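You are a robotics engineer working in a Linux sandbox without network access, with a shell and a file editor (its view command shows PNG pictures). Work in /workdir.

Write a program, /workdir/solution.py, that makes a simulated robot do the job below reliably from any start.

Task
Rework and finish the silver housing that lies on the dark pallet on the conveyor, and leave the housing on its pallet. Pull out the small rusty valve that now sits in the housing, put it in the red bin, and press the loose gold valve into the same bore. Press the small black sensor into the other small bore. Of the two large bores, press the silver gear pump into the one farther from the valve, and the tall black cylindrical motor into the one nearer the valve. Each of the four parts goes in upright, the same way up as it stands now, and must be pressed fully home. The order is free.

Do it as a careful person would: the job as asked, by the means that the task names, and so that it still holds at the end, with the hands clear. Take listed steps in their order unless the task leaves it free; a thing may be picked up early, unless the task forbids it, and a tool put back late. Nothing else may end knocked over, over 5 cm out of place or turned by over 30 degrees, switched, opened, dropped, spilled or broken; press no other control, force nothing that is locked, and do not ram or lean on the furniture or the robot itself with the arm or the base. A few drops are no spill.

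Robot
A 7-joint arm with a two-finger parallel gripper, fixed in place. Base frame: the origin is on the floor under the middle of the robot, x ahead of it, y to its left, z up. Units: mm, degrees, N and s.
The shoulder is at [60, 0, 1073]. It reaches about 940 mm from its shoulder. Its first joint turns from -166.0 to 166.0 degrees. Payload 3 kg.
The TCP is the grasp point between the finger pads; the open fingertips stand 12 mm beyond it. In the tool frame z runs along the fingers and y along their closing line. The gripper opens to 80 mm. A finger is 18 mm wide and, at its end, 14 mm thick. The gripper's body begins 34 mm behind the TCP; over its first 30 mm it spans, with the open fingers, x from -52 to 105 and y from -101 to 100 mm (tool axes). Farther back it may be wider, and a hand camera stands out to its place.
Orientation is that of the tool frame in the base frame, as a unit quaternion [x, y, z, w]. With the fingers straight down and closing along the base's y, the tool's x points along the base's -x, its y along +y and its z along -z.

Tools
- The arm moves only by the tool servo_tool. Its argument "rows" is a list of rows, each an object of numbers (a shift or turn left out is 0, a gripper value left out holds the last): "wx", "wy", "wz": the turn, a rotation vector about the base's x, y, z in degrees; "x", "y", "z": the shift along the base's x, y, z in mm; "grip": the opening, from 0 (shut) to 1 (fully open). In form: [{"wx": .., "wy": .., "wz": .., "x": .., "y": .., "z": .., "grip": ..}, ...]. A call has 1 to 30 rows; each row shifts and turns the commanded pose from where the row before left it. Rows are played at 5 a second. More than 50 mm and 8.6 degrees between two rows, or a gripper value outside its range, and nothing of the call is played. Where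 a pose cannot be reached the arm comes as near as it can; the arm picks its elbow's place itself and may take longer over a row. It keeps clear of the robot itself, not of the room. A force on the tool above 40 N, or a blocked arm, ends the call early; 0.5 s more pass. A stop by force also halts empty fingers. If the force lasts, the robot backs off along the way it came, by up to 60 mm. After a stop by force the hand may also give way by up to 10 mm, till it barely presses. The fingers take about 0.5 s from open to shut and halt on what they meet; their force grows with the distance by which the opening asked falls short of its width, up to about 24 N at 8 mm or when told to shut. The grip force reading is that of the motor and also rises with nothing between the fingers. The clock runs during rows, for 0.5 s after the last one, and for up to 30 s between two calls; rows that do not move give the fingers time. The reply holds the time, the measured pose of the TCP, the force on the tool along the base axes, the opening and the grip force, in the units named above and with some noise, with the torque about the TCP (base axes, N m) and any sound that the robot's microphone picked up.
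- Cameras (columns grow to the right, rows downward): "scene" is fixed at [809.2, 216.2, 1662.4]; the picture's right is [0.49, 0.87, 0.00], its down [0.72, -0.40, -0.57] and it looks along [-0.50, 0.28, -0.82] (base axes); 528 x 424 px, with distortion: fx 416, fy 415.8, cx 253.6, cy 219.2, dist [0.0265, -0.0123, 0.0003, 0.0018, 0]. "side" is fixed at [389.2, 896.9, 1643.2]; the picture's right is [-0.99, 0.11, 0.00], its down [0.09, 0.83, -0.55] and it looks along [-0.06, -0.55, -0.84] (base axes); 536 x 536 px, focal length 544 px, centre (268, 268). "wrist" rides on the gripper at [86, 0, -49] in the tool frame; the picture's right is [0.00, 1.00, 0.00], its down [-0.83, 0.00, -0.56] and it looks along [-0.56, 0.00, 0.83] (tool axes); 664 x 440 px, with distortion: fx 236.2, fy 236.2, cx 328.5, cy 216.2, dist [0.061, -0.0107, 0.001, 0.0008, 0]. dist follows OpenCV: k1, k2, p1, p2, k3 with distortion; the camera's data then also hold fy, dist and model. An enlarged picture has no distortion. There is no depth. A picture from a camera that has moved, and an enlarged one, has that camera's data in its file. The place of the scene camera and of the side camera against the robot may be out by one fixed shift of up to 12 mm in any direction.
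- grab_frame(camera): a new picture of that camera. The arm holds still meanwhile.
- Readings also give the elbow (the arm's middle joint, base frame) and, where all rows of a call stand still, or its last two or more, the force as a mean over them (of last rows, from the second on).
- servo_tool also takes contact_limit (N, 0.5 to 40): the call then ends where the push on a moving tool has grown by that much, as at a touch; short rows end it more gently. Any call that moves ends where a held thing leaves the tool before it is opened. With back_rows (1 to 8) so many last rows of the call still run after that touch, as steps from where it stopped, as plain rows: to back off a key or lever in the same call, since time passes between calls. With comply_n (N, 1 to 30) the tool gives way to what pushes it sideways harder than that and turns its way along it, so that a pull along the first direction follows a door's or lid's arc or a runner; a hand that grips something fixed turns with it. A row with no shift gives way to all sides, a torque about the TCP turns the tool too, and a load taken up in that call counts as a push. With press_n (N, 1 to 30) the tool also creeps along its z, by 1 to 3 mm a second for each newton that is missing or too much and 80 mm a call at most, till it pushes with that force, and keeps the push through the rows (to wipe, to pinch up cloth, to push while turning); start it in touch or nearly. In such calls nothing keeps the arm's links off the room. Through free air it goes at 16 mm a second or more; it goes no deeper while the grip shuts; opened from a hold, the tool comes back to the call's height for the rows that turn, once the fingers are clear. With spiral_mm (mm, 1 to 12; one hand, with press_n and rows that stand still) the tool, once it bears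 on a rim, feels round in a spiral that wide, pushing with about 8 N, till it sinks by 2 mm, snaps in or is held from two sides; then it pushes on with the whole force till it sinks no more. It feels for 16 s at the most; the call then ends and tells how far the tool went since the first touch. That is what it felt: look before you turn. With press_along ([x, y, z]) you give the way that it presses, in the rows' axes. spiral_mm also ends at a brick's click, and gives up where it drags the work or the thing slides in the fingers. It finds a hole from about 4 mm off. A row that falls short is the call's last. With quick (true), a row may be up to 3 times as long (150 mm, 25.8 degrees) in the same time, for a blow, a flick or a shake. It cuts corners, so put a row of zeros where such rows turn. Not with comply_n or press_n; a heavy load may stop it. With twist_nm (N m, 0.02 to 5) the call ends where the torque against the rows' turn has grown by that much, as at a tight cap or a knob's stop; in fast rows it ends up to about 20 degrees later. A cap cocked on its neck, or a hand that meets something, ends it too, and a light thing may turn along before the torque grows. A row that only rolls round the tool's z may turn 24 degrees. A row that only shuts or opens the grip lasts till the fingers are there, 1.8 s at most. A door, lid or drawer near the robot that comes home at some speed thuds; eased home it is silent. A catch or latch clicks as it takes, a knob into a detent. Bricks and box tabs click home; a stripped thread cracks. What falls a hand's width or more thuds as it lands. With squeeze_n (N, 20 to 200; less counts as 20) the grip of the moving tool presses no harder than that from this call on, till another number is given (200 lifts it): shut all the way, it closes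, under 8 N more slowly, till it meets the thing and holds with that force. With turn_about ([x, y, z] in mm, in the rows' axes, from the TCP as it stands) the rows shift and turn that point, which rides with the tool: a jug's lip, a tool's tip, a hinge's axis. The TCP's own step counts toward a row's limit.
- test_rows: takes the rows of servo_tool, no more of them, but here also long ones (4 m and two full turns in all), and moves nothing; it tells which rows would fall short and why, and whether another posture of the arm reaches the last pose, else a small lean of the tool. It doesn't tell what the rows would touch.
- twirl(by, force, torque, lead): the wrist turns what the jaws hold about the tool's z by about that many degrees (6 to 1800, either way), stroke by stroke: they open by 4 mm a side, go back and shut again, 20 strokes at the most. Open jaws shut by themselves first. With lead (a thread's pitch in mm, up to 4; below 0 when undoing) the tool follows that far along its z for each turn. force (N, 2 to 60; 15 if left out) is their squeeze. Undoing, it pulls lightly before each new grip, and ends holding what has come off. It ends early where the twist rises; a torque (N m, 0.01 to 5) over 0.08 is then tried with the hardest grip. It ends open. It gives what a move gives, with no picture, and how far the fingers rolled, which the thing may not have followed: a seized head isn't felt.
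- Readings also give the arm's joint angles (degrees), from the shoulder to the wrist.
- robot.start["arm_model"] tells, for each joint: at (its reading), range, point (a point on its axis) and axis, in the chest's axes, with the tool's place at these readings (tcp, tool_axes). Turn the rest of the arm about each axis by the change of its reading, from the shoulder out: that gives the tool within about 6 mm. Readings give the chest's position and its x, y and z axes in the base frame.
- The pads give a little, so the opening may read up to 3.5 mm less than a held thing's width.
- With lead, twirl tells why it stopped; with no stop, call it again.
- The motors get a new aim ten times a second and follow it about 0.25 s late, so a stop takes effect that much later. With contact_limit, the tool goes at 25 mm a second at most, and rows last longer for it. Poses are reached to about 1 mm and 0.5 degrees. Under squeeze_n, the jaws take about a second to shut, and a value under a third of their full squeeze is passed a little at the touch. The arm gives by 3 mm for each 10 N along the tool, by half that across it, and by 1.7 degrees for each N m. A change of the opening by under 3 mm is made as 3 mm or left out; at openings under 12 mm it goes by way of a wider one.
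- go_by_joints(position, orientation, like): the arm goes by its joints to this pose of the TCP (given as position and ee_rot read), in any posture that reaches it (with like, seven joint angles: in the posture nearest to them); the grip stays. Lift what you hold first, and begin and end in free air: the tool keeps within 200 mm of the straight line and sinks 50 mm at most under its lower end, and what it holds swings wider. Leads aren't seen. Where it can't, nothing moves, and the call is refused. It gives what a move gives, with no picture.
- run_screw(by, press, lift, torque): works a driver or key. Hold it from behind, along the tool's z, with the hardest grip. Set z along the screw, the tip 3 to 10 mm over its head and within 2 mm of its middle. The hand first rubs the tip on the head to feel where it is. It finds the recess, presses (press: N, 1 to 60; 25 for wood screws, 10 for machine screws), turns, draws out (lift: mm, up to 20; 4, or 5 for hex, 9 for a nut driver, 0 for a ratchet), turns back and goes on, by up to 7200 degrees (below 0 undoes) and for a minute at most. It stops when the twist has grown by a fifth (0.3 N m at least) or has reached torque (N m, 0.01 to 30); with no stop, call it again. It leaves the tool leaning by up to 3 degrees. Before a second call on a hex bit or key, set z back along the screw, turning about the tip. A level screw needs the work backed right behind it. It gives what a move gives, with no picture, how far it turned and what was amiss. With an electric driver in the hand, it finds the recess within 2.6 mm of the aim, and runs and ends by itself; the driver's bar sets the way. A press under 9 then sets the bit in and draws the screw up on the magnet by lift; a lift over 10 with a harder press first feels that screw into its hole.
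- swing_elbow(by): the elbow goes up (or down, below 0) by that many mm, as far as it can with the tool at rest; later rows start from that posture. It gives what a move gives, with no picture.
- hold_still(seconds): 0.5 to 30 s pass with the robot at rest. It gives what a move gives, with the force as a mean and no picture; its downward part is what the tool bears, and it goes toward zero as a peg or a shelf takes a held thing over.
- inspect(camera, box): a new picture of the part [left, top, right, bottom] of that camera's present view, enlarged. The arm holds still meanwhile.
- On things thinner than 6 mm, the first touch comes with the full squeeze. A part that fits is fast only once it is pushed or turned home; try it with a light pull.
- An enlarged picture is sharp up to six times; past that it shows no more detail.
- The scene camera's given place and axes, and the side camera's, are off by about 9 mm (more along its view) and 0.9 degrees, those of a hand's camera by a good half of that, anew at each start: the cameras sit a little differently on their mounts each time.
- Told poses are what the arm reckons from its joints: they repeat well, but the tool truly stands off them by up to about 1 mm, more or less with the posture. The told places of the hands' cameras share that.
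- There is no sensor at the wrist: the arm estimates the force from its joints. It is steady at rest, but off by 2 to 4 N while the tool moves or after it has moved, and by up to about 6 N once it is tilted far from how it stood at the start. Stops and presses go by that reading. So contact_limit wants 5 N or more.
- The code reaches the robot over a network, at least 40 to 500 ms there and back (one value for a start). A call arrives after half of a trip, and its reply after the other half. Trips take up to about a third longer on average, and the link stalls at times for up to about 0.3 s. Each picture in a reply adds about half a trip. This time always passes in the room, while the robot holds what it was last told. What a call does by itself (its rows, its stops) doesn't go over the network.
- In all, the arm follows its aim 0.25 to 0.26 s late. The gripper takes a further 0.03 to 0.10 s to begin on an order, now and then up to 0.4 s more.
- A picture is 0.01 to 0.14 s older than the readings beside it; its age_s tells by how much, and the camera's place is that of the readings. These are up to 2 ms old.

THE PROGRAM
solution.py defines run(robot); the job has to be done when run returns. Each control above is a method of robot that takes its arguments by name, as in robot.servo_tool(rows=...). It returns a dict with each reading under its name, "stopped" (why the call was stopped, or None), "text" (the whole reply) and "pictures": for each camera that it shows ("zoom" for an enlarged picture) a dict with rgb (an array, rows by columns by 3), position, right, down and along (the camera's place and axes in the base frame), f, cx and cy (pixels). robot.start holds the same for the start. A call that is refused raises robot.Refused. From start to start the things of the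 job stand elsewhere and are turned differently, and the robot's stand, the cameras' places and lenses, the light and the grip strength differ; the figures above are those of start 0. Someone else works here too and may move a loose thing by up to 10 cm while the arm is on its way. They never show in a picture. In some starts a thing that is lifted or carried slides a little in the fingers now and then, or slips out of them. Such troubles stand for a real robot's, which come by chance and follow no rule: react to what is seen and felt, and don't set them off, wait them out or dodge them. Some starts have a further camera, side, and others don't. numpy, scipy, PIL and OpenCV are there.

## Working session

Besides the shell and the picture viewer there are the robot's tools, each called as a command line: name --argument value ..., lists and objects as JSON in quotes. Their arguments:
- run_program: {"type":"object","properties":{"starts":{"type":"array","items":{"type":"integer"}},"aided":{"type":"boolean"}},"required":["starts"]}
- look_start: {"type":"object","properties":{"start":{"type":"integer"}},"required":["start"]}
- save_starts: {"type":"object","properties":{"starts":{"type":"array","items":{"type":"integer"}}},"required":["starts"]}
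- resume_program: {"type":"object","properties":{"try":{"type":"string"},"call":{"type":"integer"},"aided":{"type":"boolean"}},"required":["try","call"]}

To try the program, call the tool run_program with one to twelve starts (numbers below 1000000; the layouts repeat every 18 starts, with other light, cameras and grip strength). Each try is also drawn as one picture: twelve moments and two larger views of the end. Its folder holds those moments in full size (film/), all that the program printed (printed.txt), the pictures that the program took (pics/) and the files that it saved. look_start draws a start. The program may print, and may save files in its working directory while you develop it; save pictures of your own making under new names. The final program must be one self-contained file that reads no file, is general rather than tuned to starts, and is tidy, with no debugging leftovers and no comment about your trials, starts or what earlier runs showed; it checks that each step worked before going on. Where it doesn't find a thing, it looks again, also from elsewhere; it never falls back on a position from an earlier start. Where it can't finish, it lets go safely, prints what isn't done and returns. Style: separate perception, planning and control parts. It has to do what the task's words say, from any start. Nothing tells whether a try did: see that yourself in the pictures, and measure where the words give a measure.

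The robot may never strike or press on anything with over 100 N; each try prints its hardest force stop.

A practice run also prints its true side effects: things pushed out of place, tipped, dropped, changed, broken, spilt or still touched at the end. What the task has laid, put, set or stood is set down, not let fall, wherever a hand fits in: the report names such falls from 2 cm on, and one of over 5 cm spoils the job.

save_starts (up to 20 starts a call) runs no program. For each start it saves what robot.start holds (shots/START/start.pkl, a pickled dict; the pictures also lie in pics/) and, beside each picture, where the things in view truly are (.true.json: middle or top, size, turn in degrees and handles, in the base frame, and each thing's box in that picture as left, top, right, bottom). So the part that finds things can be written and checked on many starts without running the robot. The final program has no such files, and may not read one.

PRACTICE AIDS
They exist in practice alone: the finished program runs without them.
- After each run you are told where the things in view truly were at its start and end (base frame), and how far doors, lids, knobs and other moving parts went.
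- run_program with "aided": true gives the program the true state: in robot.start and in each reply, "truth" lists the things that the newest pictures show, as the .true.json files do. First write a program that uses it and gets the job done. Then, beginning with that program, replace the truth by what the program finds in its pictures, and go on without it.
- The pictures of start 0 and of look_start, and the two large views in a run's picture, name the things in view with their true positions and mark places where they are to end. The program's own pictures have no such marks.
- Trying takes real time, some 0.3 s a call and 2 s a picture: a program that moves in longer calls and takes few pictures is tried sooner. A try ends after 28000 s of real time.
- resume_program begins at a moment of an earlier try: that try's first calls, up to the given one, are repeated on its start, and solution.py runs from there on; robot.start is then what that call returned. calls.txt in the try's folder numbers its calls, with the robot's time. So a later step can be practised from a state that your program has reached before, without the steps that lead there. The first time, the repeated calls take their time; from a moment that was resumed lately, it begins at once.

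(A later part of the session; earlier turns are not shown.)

```bash
cd /workdir; grep -n "rusty\|PRINT\|move cost\|  bin\|!!\|feel True" runs/025_start201/log.txt | cut -c1-190 | head -70
```

```text
10:  42.5   bin 0.83 (302.1 36.8 -66.0|y178 l0.0) #1
14:  50.9   sight_part rusty valve 0.80 (57.6 -34.3 22.0|y0 l0.0) moved 0.5 err [ 0.  -0.8  1.8] tilt 0 #5 cpu0.1
16:  76.8 NEXT rusty valve cpu2.1
18:  89.3   feel True [0.1 -36.0 61.1 az224.8 t-0.0 r0.0] goal [-0.0 -36.0 52.0 az224.8 t-0.0 r0.0] [-1.1, 0.6, 0.4] 0.0
21:  90.5 move cost 0.8 True 20 35 [57.6 -34.3 64.0 az195.0 t-0.0 r0.0] [337.2 35.3 -19.6 az225.0 t-0.0 r0.0] cpu0.1
22:  94.3   sight_part rusty valve 0.72 (57.7 -33.6 22.0|y0 l0.0) moved 0.7 err [ 0.6 -0.3  0.9] tilt 0 #7 cpu0.2
23:  97.4   sight_part rusty valve 0.74 (57.2 -33.5 22.0|y0 l0.0) moved 0.4 err [0.3 0.1 0.9] tilt 0 #8 cpu0.2
26: 104.7   held 12 rusty valve 0.44 (56.7 -33.5 58.0|y0 l1.4) foot change [ 1.2 -0.1  1.8] err [-0.5  0.4  0.9] tilt 0 #9 cpu0.2
27: 104.7 move cost 0.7 True 20 35 [56.6 -33.8 98.7 az195.2 t0.1 r-0.2] [337.3 35.5 -20.7 az225.2 t0.1 r-0.2] cpu0.0
28: 109.4   !! [268.3 17.7 110.7 az217.8 t0.1 r-0.1] ['heard: thud', 'stopped in row 15: the held thing left the tool; the commanded pose is now the measured one']
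29: 109.4 PRINT Setback: a move was stopped: stopped in row 15: the held thing left the tool; the commanded pose is now the measured one
36: 123.5   sight_part rusty valve 0.07 (-21.8 73.8 -0.4|y102 l0.0) moved 3.8 err [-187.8  238.2   74.5] tilt 84 #14 cpu0.2
37: 128.7   sight_part rusty valve 0.07 (-19.5 82.8 -0.4|y-61 l0.0) moved 7.9 err [-179.9  242.9   74.5] tilt 84 #15 cpu0.2
38: 131.0   sight_part rusty valve 0.10 (-39.4 -74.3 -0.4|y97 l0.0) moved 6.7 err [-304.7  145.6   74.5] tilt 84 #16 cpu0.2
39: 133.9   sight_part rusty valve 0.12 (-48.9 -66.8 -0.4|y-59 l0.0) moved 7.8 err [-306.2  157.7   74.5] tilt 84 #17 cpu0.2
40: 136.9   sight_part rusty valve 0.15 (-40.7 96.5 -0.4|y-78 l0.0) moved 6.9 err [-185.2  267.6   74.5] tilt 84 #18 cpu0.2
41: 143.6   sight_part rusty valve 0.09 (-40.3 95.0 -0.4|y100 l0.0) moved 8.4 err [-186.   266.3   74.5] tilt 84 #19 cpu0.2
42: 143.6   sight_part rusty valve 0.14 (59.4 -33.9 22.0|y41 l0.0) moved 1.4 err [-206.2  104.6   96.9] tilt 84 #20 cpu0.2
43: 150.7   sight_part rusty valve 0.20 (55.5 -37.3 22.0|y5 l0.0) moved 4.1 err [-211.4  104.9   96.9] tilt 84 #21 cpu0.2
44: 179.8   sight_fallen rusty valve 0.60 (271.8 17.4 -56.5|y147 l82.7) moved -1.0 err [-0.  -0.1 -0.4] tilt 84 #22 cpu8.8
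45: 179.8   sight_part rusty valve 0.35 (273.5 18.5 -60.8|y151 l82.7) moved 2.1 err [ 1.3  0.8 -4.7] tilt 84 #23 cpu0.1
46: 197.1   sight_fallen rusty valve 0.60 (272.1 16.9 -56.8|y147 l82.9) moved -1.0 err [-0.2 -0.6 -0.8] tilt 84 #24 cpu8.5
47: 197.1   sight_part rusty valve 0.47 (271.4 18.7 -60.7|y147 l82.9) moved 1.9 err [ 0.6  1.1 -4.6] tilt 84 #25 cpu0.2
48: 215.8   sight_fallen rusty valve 0.46 (60.6 -37.2 57.8|y-40 l153.4) moved -1.0 err [-206.9  110.9   92. ] tilt 84 #26 cpu7.2
49: 215.8   sight_part rusty valve 0.46 (60.6 -37.3 57.8|y-40 l153.4) moved 0.1 err [-206.9  110.9   92. ] tilt 84 #27 cpu0.1
50: 239.6   sight_fallen rusty valve 0.53 (54.3 -28.0 6.9|y-82 l10.1) moved -1.0 err [-206.7  108.7   81.4] tilt 84 #28 cpu7.5
51: 239.6   sight_part rusty valve 0.57 (54.9 -27.7 6.9|y-86 l10.1) moved 0.7 err [-206.4  108.6   81.4] tilt 84 #29 cpu0.1
52: 239.6 NEXT rusty valve cpu0.0
53: 239.6 move cost 6.7 True 20 36 [58.1 -34.8 50.2 az203.9 t-0.0 r0.0] [304.9 32.6 -17.1 az219.8 t-0.1 r-7.1] cpu5.2
56: 271.0 PRINT Setback: the fingers have not closed on the rusty valve as planned
62: 279.8   sight_part rusty valve 0.19 (55.6 -26.9 6.9|y-91 l10.1) moved 1.4 err [-205.5  108.1   81.4] tilt 84 #34 cpu0.1
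63: 282.6   sight_part rusty valve 0.21 (54.8 -28.2 6.9|y-82 l10.1) moved 1.0 err [-206.4  107.6   81.4] tilt 84 #35 cpu0.1
64: 289.9   sight_part rusty valve 0.09 (-22.1 74.1 -0.4|y-78 l0.0) moved 3.4 err [-187.9  237.9   74.5] tilt 84 #36 cpu0.2
65: 295.1   sight_part rusty valve 0.06 (-19.2 82.8 -0.4|y109 l0.0) moved 8.5 err [-179.7  242.    74.5] tilt 84 #37 cpu0.2
66: 301.9   sight_part rusty valve 0.13 (-42.0 96.3 -0.4|y96 l0.0) moved 7.2 err [-186.4  267.7   74.5] tilt 84 #38 cpu0.2
67: 308.6   sight_part rusty valve 0.18 (-41.1 98.4 -0.4|y103 l0.0) moved 5.0 err [-184.2  268.5   74.5] tilt 84 #39 cpu0.2
68: 308.6   sight_part rusty valve 0.10 (115.2 72.2 -0.4|y-105 l0.0) moved 5.3 err [-91.7 139.9  74.5] tilt 84 #40 cpu0.2
69: 311.4   sight_part rusty valve 0.12 (122.4 65.0 -0.4|y114 l0.0) moved 6.9 err [-91.7 129.7  74.5] tilt 84 #41 cpu0.2
70: 313.6   sight_part rusty valve 0.25 (55.2 -37.8 22.0|y178 l0.0) moved 4.7 err [-211.8  104.    96.9] tilt 84 #42 cpu0.2
71: 316.4   sight_part rusty valve 0.31 (61.9 -34.7 22.0|y49 l0.0) moved 4.0 err [-204.8  101.5   96.9] tilt 84 #43 cpu0.2
72: 346.7   sight_fallen rusty valve 0.21 (28.4 -130.4 -3.6|y11 l98.4) moved -1.0 err [-311.1   42.1   46.6] tilt 84 #44 cpu11.8
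73: 346.7   sight_part rusty valve 0.21 (29.0 -130.4 -3.6|y11 l98.4) moved 0.6 err [-310.7   41.7   46.6] tilt 84 #45 cpu0.2
74: 369.1   sight_fallen rusty valve 0.14 (303.6 -111.5 -8.6|y-68 l112.4) moved -1.0 err [-100.7 -108.6   36.6] tilt 84 #46 cpu9.9
75: 369.1   sight_part rusty valve 0.13 (311.2 -111.6 -8.6|y-68 l112.4) moved 7.6 err [ -95.4 -113.9   36.6] tilt 84 #47 cpu0.2
76: 390.0   sight_fallen rusty valve 0.24 (79.6 -127.9 30.4|y165 l139.4) moved -1.0 err [-245.5   16.3   67.5] tilt 84 #48 cpu10.3
77: 390.0   sight_part rusty valve 0.22 (81.7 -128.4 30.4|y166 l139.4) moved 2.1 err [-244.2   14.8   67.5] tilt 84 #49 cpu0.2
78: 412.7   sight_fallen rusty valve 0.17 (139.8 -120.1 10.8|y-60 l152.9) moved -1.0 err [-210.7   -4.2   45.1] tilt 84 #50 cpu9.2
79: 412.7   sight_part rusty valve 0.17 (140.8 -120.0 10.8|y-59 l152.9) moved 1.1 err [-209.9   -4.9   45.1] tilt 84 #51 cpu0.2
80: 435.6   sight_fallen rusty valve 0.23 (102.2 -122.3 19.2|y119 l168.2) moved -1.0 err [-233.5   10.6   51.6] tilt 84 #52 cpu9.7
81: 435.6   sight_part rusty valve 0.25 (103.6 -122.2 19.2|y119 l168.2) moved 1.4 err [-232.4    9.7   51.6] tilt 84 #53 cpu0.1
82: 458.9   sight_fallen rusty valve 0.15 (154.2 -89.5 11.7|y2 l89.2) moved -1.0 err [-192.2  -18.3   65.4] tilt 84 #54 cpu10.1
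83: 458.9   sight_part rusty valve 0.15 (147.2 -89.4 11.7|y3 l89.2) moved 7.0 err [-196.8  -13.6   65.4] tilt 84 #55 cpu0.2
84: 482.6   sight_fallen rusty valve 0.63 (60.0 -26.7 6.7|y-133 l11.0) moved -1.0 err [-204.2  106.6   81.2] tilt 84 #56 cpu9.1
85: 482.6   sight_part rusty valve 0.57 (61.1 -27.2 6.7|y-139 l11.0) moved 1.2 err [-203.9  105.9   81.2] tilt 84 #57 cpu0.1
86: 482.6 NEXT rusty valve cpu0.0
87: 482.6 move cost 7.0 True 20 36 [57.8 -34.9 50.9 az232.3 t-7.0 r0.0] [335.7 45.3 -16.1 az231.4 t-7.0 r5.4] cpu7.5
90: 514.0 PRINT Setback: the fingers have not closed on the rusty valve as planned
96: 522.9   sight_part rusty valve 0.15 (60.1 -25.7 6.7|y-134 l11.0) moved 1.5 err [-202.8  106.8   81.2] tilt 84 #62 cpu0.1
97: 525.8   sight_part rusty valve 0.17 (61.6 -27.8 6.7|y-145 l11.0) moved 1.5 err [-203.4  104.9   81.2] tilt 84 #63 cpu0.1
98: 533.3   sight_part rusty valve 0.09 (-24.2 78.5 -0.4|y-106 l0.0) moved 6.1 err [-186.3  242.1   74.5] tilt 84 #64 cpu0.2
99: 538.4   sight_part rusty valve 0.05 (-18.7 84.2 -0.4|y-67 l0.0) moved 9.0 err [-178.4  242.3   74.5] tilt 84 #65 cpu0.2
100: 540.8   sight_part rusty valve 0.11 (-41.0 -73.7 -0.4|y98 l0.0) moved 6.2 err [-304.9  145.2   74.5] tilt 84 #66 cpu0.2
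101: 543.8   sight_part rusty valve 0.09 (-47.3 -64.6 -0.4|y109 l0.0) moved 6.4 err [-303.1  156.1   74.5] tilt 84 #67 cpu0.2
102: 546.9   sight_part rusty valve 0.17 (-40.7 98.7 -0.4|y-78 l0.0) moved 5.0 err [-184.   268.    74.5] tilt 84 #68 cpu0.2
103: 553.7   sight_part rusty valve 0.14 (-41.4 96.5 -0.4|y97 l0.0) moved 7.2 err [-186.   267.    74.5] tilt 84 #69 cpu0.2
104: 553.7   sight_part rusty valve 0.17 (57.8 -34.5 22.0|y-127 l0.0) moved 0.6 err [-207.   104.    96.9] tilt 84 #70 cpu0.2
105: 560.8   sight_part rusty valve 0.23 (55.1 -37.1 22.0|y178 l0.0) moved 4.2 err [-210.7  104.    96.9] tilt 84 #71 cpu0.2
106: 591.8   sight_fallen rusty valve 0.27 (72.2 -123.8 17.2|y9 l147.7) moved -1.0 err [-263.7   40.8   52.4] tilt 84 #72 cpu10.8
107: 591.8   sight_part rusty valve 0.28 (70.0 -124.6 17.2|y7 l147.7) moved 2.3 err [-265.3   41.9   52.4] tilt 84 #73 cpu0.2
108: 610.8   sight_fallen rusty valve 0.64 (97.6 -105.4 2.4|y-135 l175.8) moved -1.0 err [-226.7   25.    34.4] tilt 84 #74 cpu10.3
```

```bash
cd /workdir; ls; wc -l src/*.py; cat build.sh; cat edit.py
```

```text
__pycache__
build.sh
cal.py
core.py
devlib.py
drops.py
dv.py
edit.py
ev.sh
exp1.py
exp2.py
exp3.py
exp4.py
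exp5.py
exp6.py
exp7.py
fallen0.pkl
fallen1.pkl
final_v1.py
layouts.py
lint.py
m.txt
mont.py
p.txt
pics
runs
s.txt
shots
solution.py
src
src_v1
src_v2
src_v3
st.py
start0
synth.pkl
t10.py
t11.py
t12.py
t13.py
t14.py
t15.py
t16.py
t17.py
t18.py
t19.py
t2.py
t3.py
t4.py
t5.py
t6.py
t7.py
t8.py
t9.py
t_model.py
view
x_drop.py
x_hand.py
x_inj.py
x_moved.py
x_post.py
x_probe.py
  460 src/a_model.py
  436 src/b_percept.py
  568 src/c_plan.py
  123 src/d_control.py
  508 src/e_job.py
   79 src/z_dev.py
 2174 total
#!/bin/bash
cd /workdir; cat src/a_model.py src/b_percept.py src/c_plan.py src/d_control.py src/e_job.py > core.py
if [ "$1" = final ]; then cp core.py solution.py; else cat core.py src/z_dev.py $2 > solution.py; fi
python -c "import solution"
def sub(path, old, new):
    s=open(path).read(); assert s.count(old)==1,(path,old,s.count(old)); open(path,'w').write(s.replace(old,new))
def between(path, start, end, new):
    s=open(path).read(); a=s.index(start); b=s.index(end,a+1) if end else len(s); open(path,'w').write(s[:a]+new+s[b:])
A,B,C,D,E=['src/'+n+'.py' for n in('a_model','b_percept','c_plan','d_control','e_job')]
```

```bash
cd /workdir; cat src/a_model.py
```

```text
"""Reworks a hydraulic housing: swaps its valve and fits the sensor, the pump and the motor.

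The file has five parts: geometry and models, perception, planning, control and the job.
Lengths are in mm, angles in degrees and forces in N. A pose is a 4 x 4 matrix.
"""
import heapq
import itertools
from collections import Counter
from contextlib import suppress
from dataclasses import dataclass, field, replace
from functools import cached_property, lru_cache, partial

import cv2
import numpy as np
from scipy.fft import fft2, ifft2
from scipy.optimize import least_squares, minimize
from scipy.spatial import ConvexHull
from scipy.spatial.transform import Rotation

# ======================================================================================
# Geometry and models
# ======================================================================================

UP = np.array([0.0, 0.0, 1.0])


def pose(position=(0, 0, 0), turn=(0, 0, 0)):
    """The pose with this origin, turned by this rotation vector."""
    result = np.eye(4)
    result[:3, :3] = Rotation.from_rotvec(np.array(turn, float), degrees=True).as_matrix()
    result[:3, 3] = position
    return result


def upright(position, yaw=0.0):
    return pose(position, (0, 0, yaw))


def carry(frame, points):
    return np.asarray(points, float) @ frame[:3, :3].T + frame[:3, 3]


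def inverse(frame):
    return np.linalg.inv(frame)


def shifted(frame, by):
    result = frame.copy()
    result[:3, 3] += by
    return result


def at_height(frame, z):
    return shifted(frame, UP * (z - frame[2, 3]))


def turned(frame, pivot, turn):
    """The pose turned about this point by this rotation vector."""
    return pose(pivot, turn) @ shifted(frame, -pivot)


def gap(first, second):
    return float(np.linalg.norm(first[:3, 3] - second[:3, 3]))


def bearing(vector):
    return float(np.degrees(np.arctan2(vector[1], vector[0])))


def yaw_of(frame):
    return bearing(frame[:3, 0])


def lean_of(frame):
    return float(np.degrees(np.arccos(np.clip(frame[2, 2], -1, 1))))


def stands(frame):
    return lean_of(frame) < 6


def turn_between(start, end):
    return Rotation.from_matrix(end[:3, :3] @ start[:3, :3].T).as_rotvec(degrees=True)


def wrap(angle, low=-180.0):
    return (angle - low) % 360.0 + low


def ring(radius, z, sides=24, centre=(0, 0)):
    angle = np.arange(sides) * 2 * np.pi / sides
    return np.c_[centre[0] + radius * np.cos(angle), centre[1] + radius * np.sin(angle),
                 np.full(sides, z)]


def cylinder(radius, bottom, top, sides=24, centre=(0, 0)):
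    return np.vstack([ring(radius, bottom, sides, centre), ring(radius, top, sides, centre)])


def block(xs, ys, zs):
    return np.array(list(itertools.product(xs, ys, zs)), float)


def bevelled_block(half_x, half_y, bottom, top, bevel):
    x, y = (-half_x, half_x), (-half_y, half_y)
    inner_x, inner_y = (bevel - half_x, half_x - bevel), (bevel - half_y, half_y - bevel)
    inner_z = (bottom + bevel, top - bevel)
    return np.vstack([block(x, inner_y, inner_z), block(inner_x, y, inner_z),
                      block(inner_x, inner_y, (bottom, top))])


def hexagon(radius, bottom, top, bevel):
    return np.vstack([cylinder(radius - bevel, bottom, top, 6),
                      cylinder(radius, bottom + bevel, top - bevel, 6)])


def surface_points(solids, spacing):
    """Points spread over the faces of convex solids, with all their corners."""
    points = []
    for corners in solids:
        for triangle in corners[ConvexHull(corners).simplices]:
            count = int(np.linalg.norm(np.ptp(triangle, axis=0)) / spacing) + 2
            shares = block(*[np.linspace(0, 1, count)] * 2, (0,))
            shares[:, 2] = 1 - shares.sum(1)
            points.append(shares[shares[:, 2] > -1e-9] @ triangle)
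    points = np.vstack(points)
    _, kept = np.unique(np.round(points / spacing), axis=0, return_index=True)
    return np.vstack([points[kept], *solids])


class Shape:
    """How a thing looks that is made of convex solids, each given by its corners."""

    CREASE = np.cos(np.radians(25))

    def __init__(self, *solids, spacing=1.5):
        self.corners = np.vstack(solids)
        self.middle = UP * self.corners[:, 2].max() / 2
        self.planes, samples = [], []
        for corners in solids:
            hull = ConvexHull(corners)
            self.planes.append(np.unique(hull.equations.round(5), axis=0))
            samples.extend(self._edge_samples(hull, spacing))
        self.points, self.tangents, self.left, self.right = map(np.array, zip(*samples))
        self.creased = (self.left * self.right).sum(1) < self.CREASE

    @staticmethod
    def _edge_samples(hull, spacing):
        normals = hull.equations[:, :3]
        for facet, neighbours in enumerate(hull.neighbors):
            for corner, other in enumerate(neighbours):
                if other > facet and normals[facet] @ normals[other] < 0.9999:
                    start, end = hull.points[np.delete(hull.simplices[facet], corner)]
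                    length = np.linalg.norm(end - start)
                    count = max(1, int(length / spacing))
                    for share in (np.arange(count) + 0.5) / count:
                        yield (start + share * (end - start), (end - start) / length,
                               normals[facet], normals[other])

    def hides(self, points, eye):
        """Which of the points lie behind the shape as seen from the eye (shape's frame)."""
        hidden = np.zeros(len(points), bool)
        for planes in self.planes:
            outside = points @ planes[:, :3].T + planes[:, 3] + 0.2
            rate = (eye - points) @ planes[:, :3].T
            share = -outside / np.where(np.abs(rate) < 1e-9, 1e-9, rate)
            enters = np.where(rate < 0, share, 0).max(1).clip(0)
            leaves = np.where(rate >= 0, share, 1).min(1).clip(None, 1)
            hidden |= enters < leaves
        return hidden

    def outline(self, eye):
        """Points and tangents of the creases and silhouettes that show from the eye."""
        sight = eye - self.points
        left, right = (sight * self.left).sum(1) > 0, (sight * self.right).sum(1) > 0
        shows = np.flatnonzero((left != right) | (left & self.creased))
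        shows = shows[~self.hides(self.points[shows], eye)]
        return self.points[shows], self.tangents[shows]

    def layers(self):
        """The level edges that show from above, as (height, points, tangents) for each height."""
        points, tangents = self.outline(1e4 * UP)
        heights = np.where(np.abs(tangents[:, 2]) < 0.1, np.round(points[:, 2]), np.nan)
        groups = [heights == height for height in np.unique(heights[np.isfinite(heights)])]
        return [(points[group, 2].mean(), points[group], tangents[group]) for group in groups]


class Rims(Shape):
    """The ring faces of the housing's bores: its only edges that are matched."""

    def __init__(self, bores):
        super().__init__(*[cylinder(bore.outer, 0, RIM_HEIGHT, centre=bore.centre)
                           for bore in bores], spacing=50)
        circles = [(bore.centre, radius) for bore in bores for radius in (bore.inner, bore.outer)]
        self.points = np.vstack([ring(radius, RIM_HEIGHT, int(3 * radius), centre)
                                 for centre, radius in circles])
        self.tangents = np.vstack([np.cross(UP, ring(1, 0, int(3 * radius)))
                                   for _, radius in circles])
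        self.rim_corners = self.corners[self.corners[:, 2] > 0][::3]

    def outline(self, eye):
        return self.points, self.tangents


@dataclass(frozen=True)
class Bore:
    """A bore in the housing's frame, whose origin is the middle of the housing's underside."""
    centre: tuple
    inner: float
    outer: float


@dataclass(frozen=True, eq=False)
class Part:
    """A part in its own frame: the origin is the middle of its foot, and z is its axis."""
    name: str
    shape: Shape
    stem_radius: float
    radius: float          # of the head, which is all that stands above the stem
    height: float
    period: float          # it looks alike after this turn about its axis
    closings: range        # the directions along which the fingers may close on it
    width: float           # between the fingers
    tip_heights: tuple     # how far over its foot the fingertips may end, best first
    stations: tuple        # where along its axis it may be taken when it lies, best first

    @property
    def opening(self):
        return min(round(2 * self.radius + 12), FULL_OPENING)

    @cached_property
    def skin(self):
        """Points all over a plain stem and head."""
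        stem = cylinder(self.stem_radius, 0, STEM_LENGTH, 12)
        head = cylinder(self.radius, STEM_LENGTH, self.height, 12)
        return surface_points([stem, head], self.radius / 3)

    def middle(self, frame):
        return carry(frame, self.shape.middle)

    def corners(self, frame):
        return carry(frame, self.shape.corners)


RIM_HEIGHT = 50.0
STEM_LENGTH = 28.0
SEAT_HEIGHT = RIM_HEIGHT - STEM_LENGTH
SMALL_BORES = (Bore((58.0, -34.0), 9.2, 14.0), Bore((0.0, -36.0), 9.2, 14.0))
LARGE_BORES = (Bore((-45.0, 5.0), 21.2, 29.9), Bore((35.0, 18.0), 18.2, 26.9))
HOUSING = Rims(SMALL_BORES + LARGE_BORES)

VALVE_SHAPE = Shape(cylinder(7, 0, 28), cylinder(7.5, 8, 10), cylinder(7.5, 21.3, 23.3),
                    hexagon(11.55, 28, 42.8, 1.2), cylinder(3, 42, 43), spacing=1.0)
SENSOR_SHAPE = Shape(cylinder(6.8, 0, 29), cylinder(7.4, 17.5, 19.3),
                     bevelled_block(11, 10, 28.5, 48.6, 4), hexagon(4.9, 48.6, 52.5, 0.9),
                     bevelled_block(6, 4, 35, 43.5, 1.2) + (0, -10, 0), spacing=1.0)
PUMP_SHAPE = Shape(cylinder(19, 0, 28), cylinder(19.4, 11.5, 14),
                   np.vstack([cylinder(30.9, 29.3, 35.1), ring(29.7, 36.5)]),
                   bevelled_block(25, 22, 36.6, 72.5, 8), cylinder(12, 72, 74),
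                   hexagon(7.5, 74, 81.9, 1.4),
                   *[cylinder(3.4, 71, 74.5, 16, (x, y)) for x in (-16, 16) for y in (-13, 13)])
MOTOR_SHAPE = Shape(cylinder(16, 0, 28), cylinder(30.8, 28, 39.7), cylinder(28.8, 39.7, 97.3),
                    np.vstack([cylinder(29.3, 97.3, 107), ring(26.5, 113.3)]),
                    cylinder(11, 113.3, 118.5), hexagon(7.5, 118.5, 126.2, 0.7), spacing=2.5)

VALVE = Part("gold valve", VALVE_SHAPE, stem_radius=7, radius=11.6, height=43, period=60,
             closings=range(30, 360, 60), width=20, tip_heights=(30,), stations=(38, 33, 44))
OLD_VALVE = replace(VALVE, name="rusty valve")
SENSOR = Part("sensor", SENSOR_SHAPE, stem_radius=7, radius=14, height=53, period=180,
              closings=range(0, 360, 90), width=21, tip_heights=(30, 36), stations=(40, 45, 34))
PUMP = Part("gear pump", PUMP_SHAPE, stem_radius=19, radius=31, height=82, period=180,
            closings=range(0, 360, 90), width=60, tip_heights=(44, 54), stations=(52, 62))
MOTOR = Part("motor", MOTOR_SHAPE, stem_radius=16, radius=32, height=127, period=60,
             closings=range(0, 360, 15), width=60, tip_heights=(87, 96), stations=(96, 104, 70))
NEW_PARTS = (VALVE, SENSOR, PUMP, MOTOR)
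ALL_PARTS = (MOTOR, PUMP, SENSOR, OLD_VALVE, VALVE)

# The bin's frame has its origin in the middle of its underside and its low front towards -x.
BIN_SOLID = np.vstack([block((-85, 85), (-55, 55), (0, 40)), block((-50, 85), (-55, 55), (78,))])
BIN = Shape(BIN_SOLID, spacing=4)
BIN_WALLS = Shape(BIN_SOLID * (1, 0.02, 1) + (0, 52, 0), BIN_SOLID * (1, 0.02, 1) - (0, 52, 0),
                  block((82, 85), (-55, 55), (0, 78)), block((-85, -82), (-55, 55), (0, 40)),
                  spacing=200)
BIN_FLOOR = 3.5

# The hand, in the tool's frame.
FULL_OPENING = 80.0
FINGERTIP = 12.0
FINGER_HALF_WIDTH = 9.0
HAND_CAMERA = np.array([86.0, 0.0, -49.0])
PALM = 34.0                # the hand's body begins this far behind the TCP
HAND_BODY = (np.vstack([block((-33, 33), (-95, 95), (-PALM,)),
                        block((-33, 33), (-102, 102), (-110, -44))]),
             block((-53, -29), (-25, 25), (-82, -45)), block((78, 108), (-15, 15), (-84, -49)),
             block((28, 85), (-6, 6), (-100, -68)))
WRIST = (cylinder(46, -200, -105, 12), cylinder(56, -280, -160, 12))


def fingers(opening):
    """The solids of both fingers: a pad, a shank and a slide each."""
    half = opening / 2
    pad = block((-9, 9), (half, half + 14), (-8, FINGERTIP))
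    shank = np.vstack([block((-9, 9), (half + 1, half + 15), (-8,)),
                       block((-10.5, 10.5), (half + 1, half + 27), (-PALM, -24))])
    slide = block((-19, 19), (half + 1, half + 27), (-PALM, -23))
    return [solid * (1, side, 1) for solid in (pad, shank, slide) for side in (1, -1)]


@dataclass(frozen=True)
class Column:
    """An upright obstacle over a rectangle that is widened all round by `rounding`."""
    frame: np.ndarray
    half: tuple
    top: float
    rounding: float = 0.0
    bottom: float = -1e4


def slab(frame, xs, ys, top, bottom=-1e4):
    """The column between these limits in an upright frame."""
    middle = frame @ pose((np.mean(xs), np.mean(ys), 0))
    return Column(middle, (np.ptp(xs) / 2, np.ptp(ys) / 2), frame[2, 3] + top, 0.0,
                  frame[2, 3] + bottom)


def footprint(part, frame):
    """The column that a standing or fallen part takes up."""
    top = part.corners(frame)[:, 2].max()
    half_length = part.height / 2 * np.linalg.norm(frame[:2, 2])
    if half_length < 0.13 * part.height:
        return Column(upright(part.middle(frame)), (half_length, 0), top, part.radius)
    middle = upright(part.middle(frame), bearing(frame[:3, 2]))
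    return Column(middle, (half_length + part.radius * abs(frame[2, 2]), part.radius), top)


# The conveyor's frame has its origin under the housing, x along the line and y away from the robot.
USUAL_HEIGHTS = (876, 836, 916, 796, 956)       # of the pallet's top, in the order searched
PALLET_HALF = (120, 125)
PALLET = Shape(block((-119, 119), (-124, 124), (-16, -2)), spacing=300)
TRAY_DEPTH = 66
LINE = (-2000, 2000)


@dataclass
class World:
    """Where things were last seen. A part that is held or lost is not among `parts`."""
    housing: np.ndarray
    parts: dict = field(default_factory=dict)
    bin: np.ndarray = None
    bores: dict = field(default_factory=dict)
    last_rest: dict = field(default_factory=dict)      # of the parts that are held or lost
    pressed: set = field(default_factory=set)

    @property
    def conveyor(self):
        place, yaw = self.housing[:3, 3], yaw_of(self.housing)
        return upright(place, yaw + 90 * round(wrap(bearing(place) - 90 - yaw) / 90))

    def way_to_bin(self):
        return carry(inverse(self.conveyor), self.bin[:3, 3])[0]

    def seat(self, bore):
        """The pose of a part that is home in this bore."""
        return self.housing @ pose((*bore.centre, SEAT_HEIGHT))

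    def assign_bores(self, valve_bore):
        nearer, farther = sorted(LARGE_BORES, key=lambda bore: gap(self.seat(bore),
                                                                   self.seat(valve_bore)))
        other, = (bore for bore in SMALL_BORES if bore != valve_bore)
        self.bores = {OLD_VALVE: valve_bore, VALVE: valve_bore, SENSOR: other, PUMP: farther,
                      MOTOR: nearer}

    def in_bore(self, part):
        if part not in self.parts or part not in self.bores:
            return False
        foot = self.parts[part][:3, 3] - self.seat(self.bores[part])[:3, 3]
        return (np.linalg.norm(foot[:2]) < 5 and foot[2] < STEM_LENGTH - 5
                and lean_of(self.parts[part]) < 15)

    def in_bin(self, part):
        if part not in self.parts or self.bin is None:
            return False
        middle = carry(inverse(self.bin), part.middle(self.parts[part]))
        return all(np.abs(middle) < (82, 52, 40))

    def is_seated(self, frame):
        return any(gap(frame, self.seat(bore)) < 10 for bore in SMALL_BORES + LARGE_BORES)

    def is_taken(self, point):
        """Whether a known part is at this point."""
        return any(np.linalg.norm(part.middle(frame) - point) < part.radius
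                   for part, frame in self.parts.items())

    def is_done(self, part):
        return self.in_bin(part) if part is OLD_VALVE else part in self.pressed

    def missing(self):
        return [part for part in ALL_PARTS if part not in self.parts]

    def waiting(self):
        return [part for part in (OLD_VALVE, *NEW_PARTS)
                if self.bores and part in self.parts and not self.is_done(part)]

    def remove(self, part):
        self.last_rest[part] = self.parts.pop(part)
        self.pressed.discard(part)

    def supports(self):
        """The level tops on which a thing can rest, the pallet first."""
        line = self.conveyor
        x, y = PALLET_HALF
        tops = (((-95, 95), -TRAY_DEPTH), ((-130, -95), -16), ((-163, -130), 0), ((95, 130), -16),
                ((130, 163), 0), ((163, 400), -17))
        return [slab(line, (-x, x), (-y, y), 0), slab(self.housing, (-85, 85), (-55, 55), 22),
                *(slab(line, LINE, across, top) for across, top in tops)]

    def fixtures(self):
        """All that stands on the conveyor besides the parts."""
        columns = self.supports() + [slab(self.housing, (-100, 100), (-72, 72), 12)]
        columns += [Column(self.seat(bore), (0, 0), self.housing[2, 3] + RIM_HEIGHT, bore.outer)
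                    for bore in SMALL_BORES + LARGE_BORES]
        if self.bin is not None:
            columns += [slab(self.bin, (-85, 85), (-55, -50), 78),
                        slab(self.bin, (-85, 85), (50, 55), 78),
                        slab(self.bin, (80, 85), (-55, 55), 78),
                        slab(self.bin, (-85, -80), (-55, 55), 42)]
        return columns

    def machinery(self):
        """What rises behind the conveyor or hangs over it."""
        line = self.conveyor
        return [slab(line, LINE, (240, 1000), 1000), slab(line, (170, 2000), (195, 1000), 1000),
                slab(line, (270, 360), (100, 200), 1000, 330),
                slab(line, (300, 600), (135, 200), 1000, 70),
                slab(line, (-2000, -250), (175, 1000), 1000),
                slab(line, (-520, -315), (80, 200), 1000, 145)]

    def obstacles(self, but=None):
        return self.fixtures() + [footprint(part, frame) for part, frame in self.parts.items()
                                  if part is not but]

    def blockers(self, but=None):
        """The shapes that may hide a thing, with their poses."""
        shapes = [(part.shape, frame) for part, frame in self.parts.items() if part is not but]
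        if but is HOUSING:
            return shapes
        shapes += [(HOUSING, self.housing), (PALLET, self.conveyor)]
        return shapes if self.bin is None else shapes + [(BIN_WALLS, self.bin)]


class Setback(Exception):
    """A step did not go as planned; the job goes on from a fresh look."""


class OutOfReach(Setback):
    """The arm does not get somewhere from its present posture."""


class NoRoom(Setback):
    """A part cannot be handled while the others are where they are."""
```

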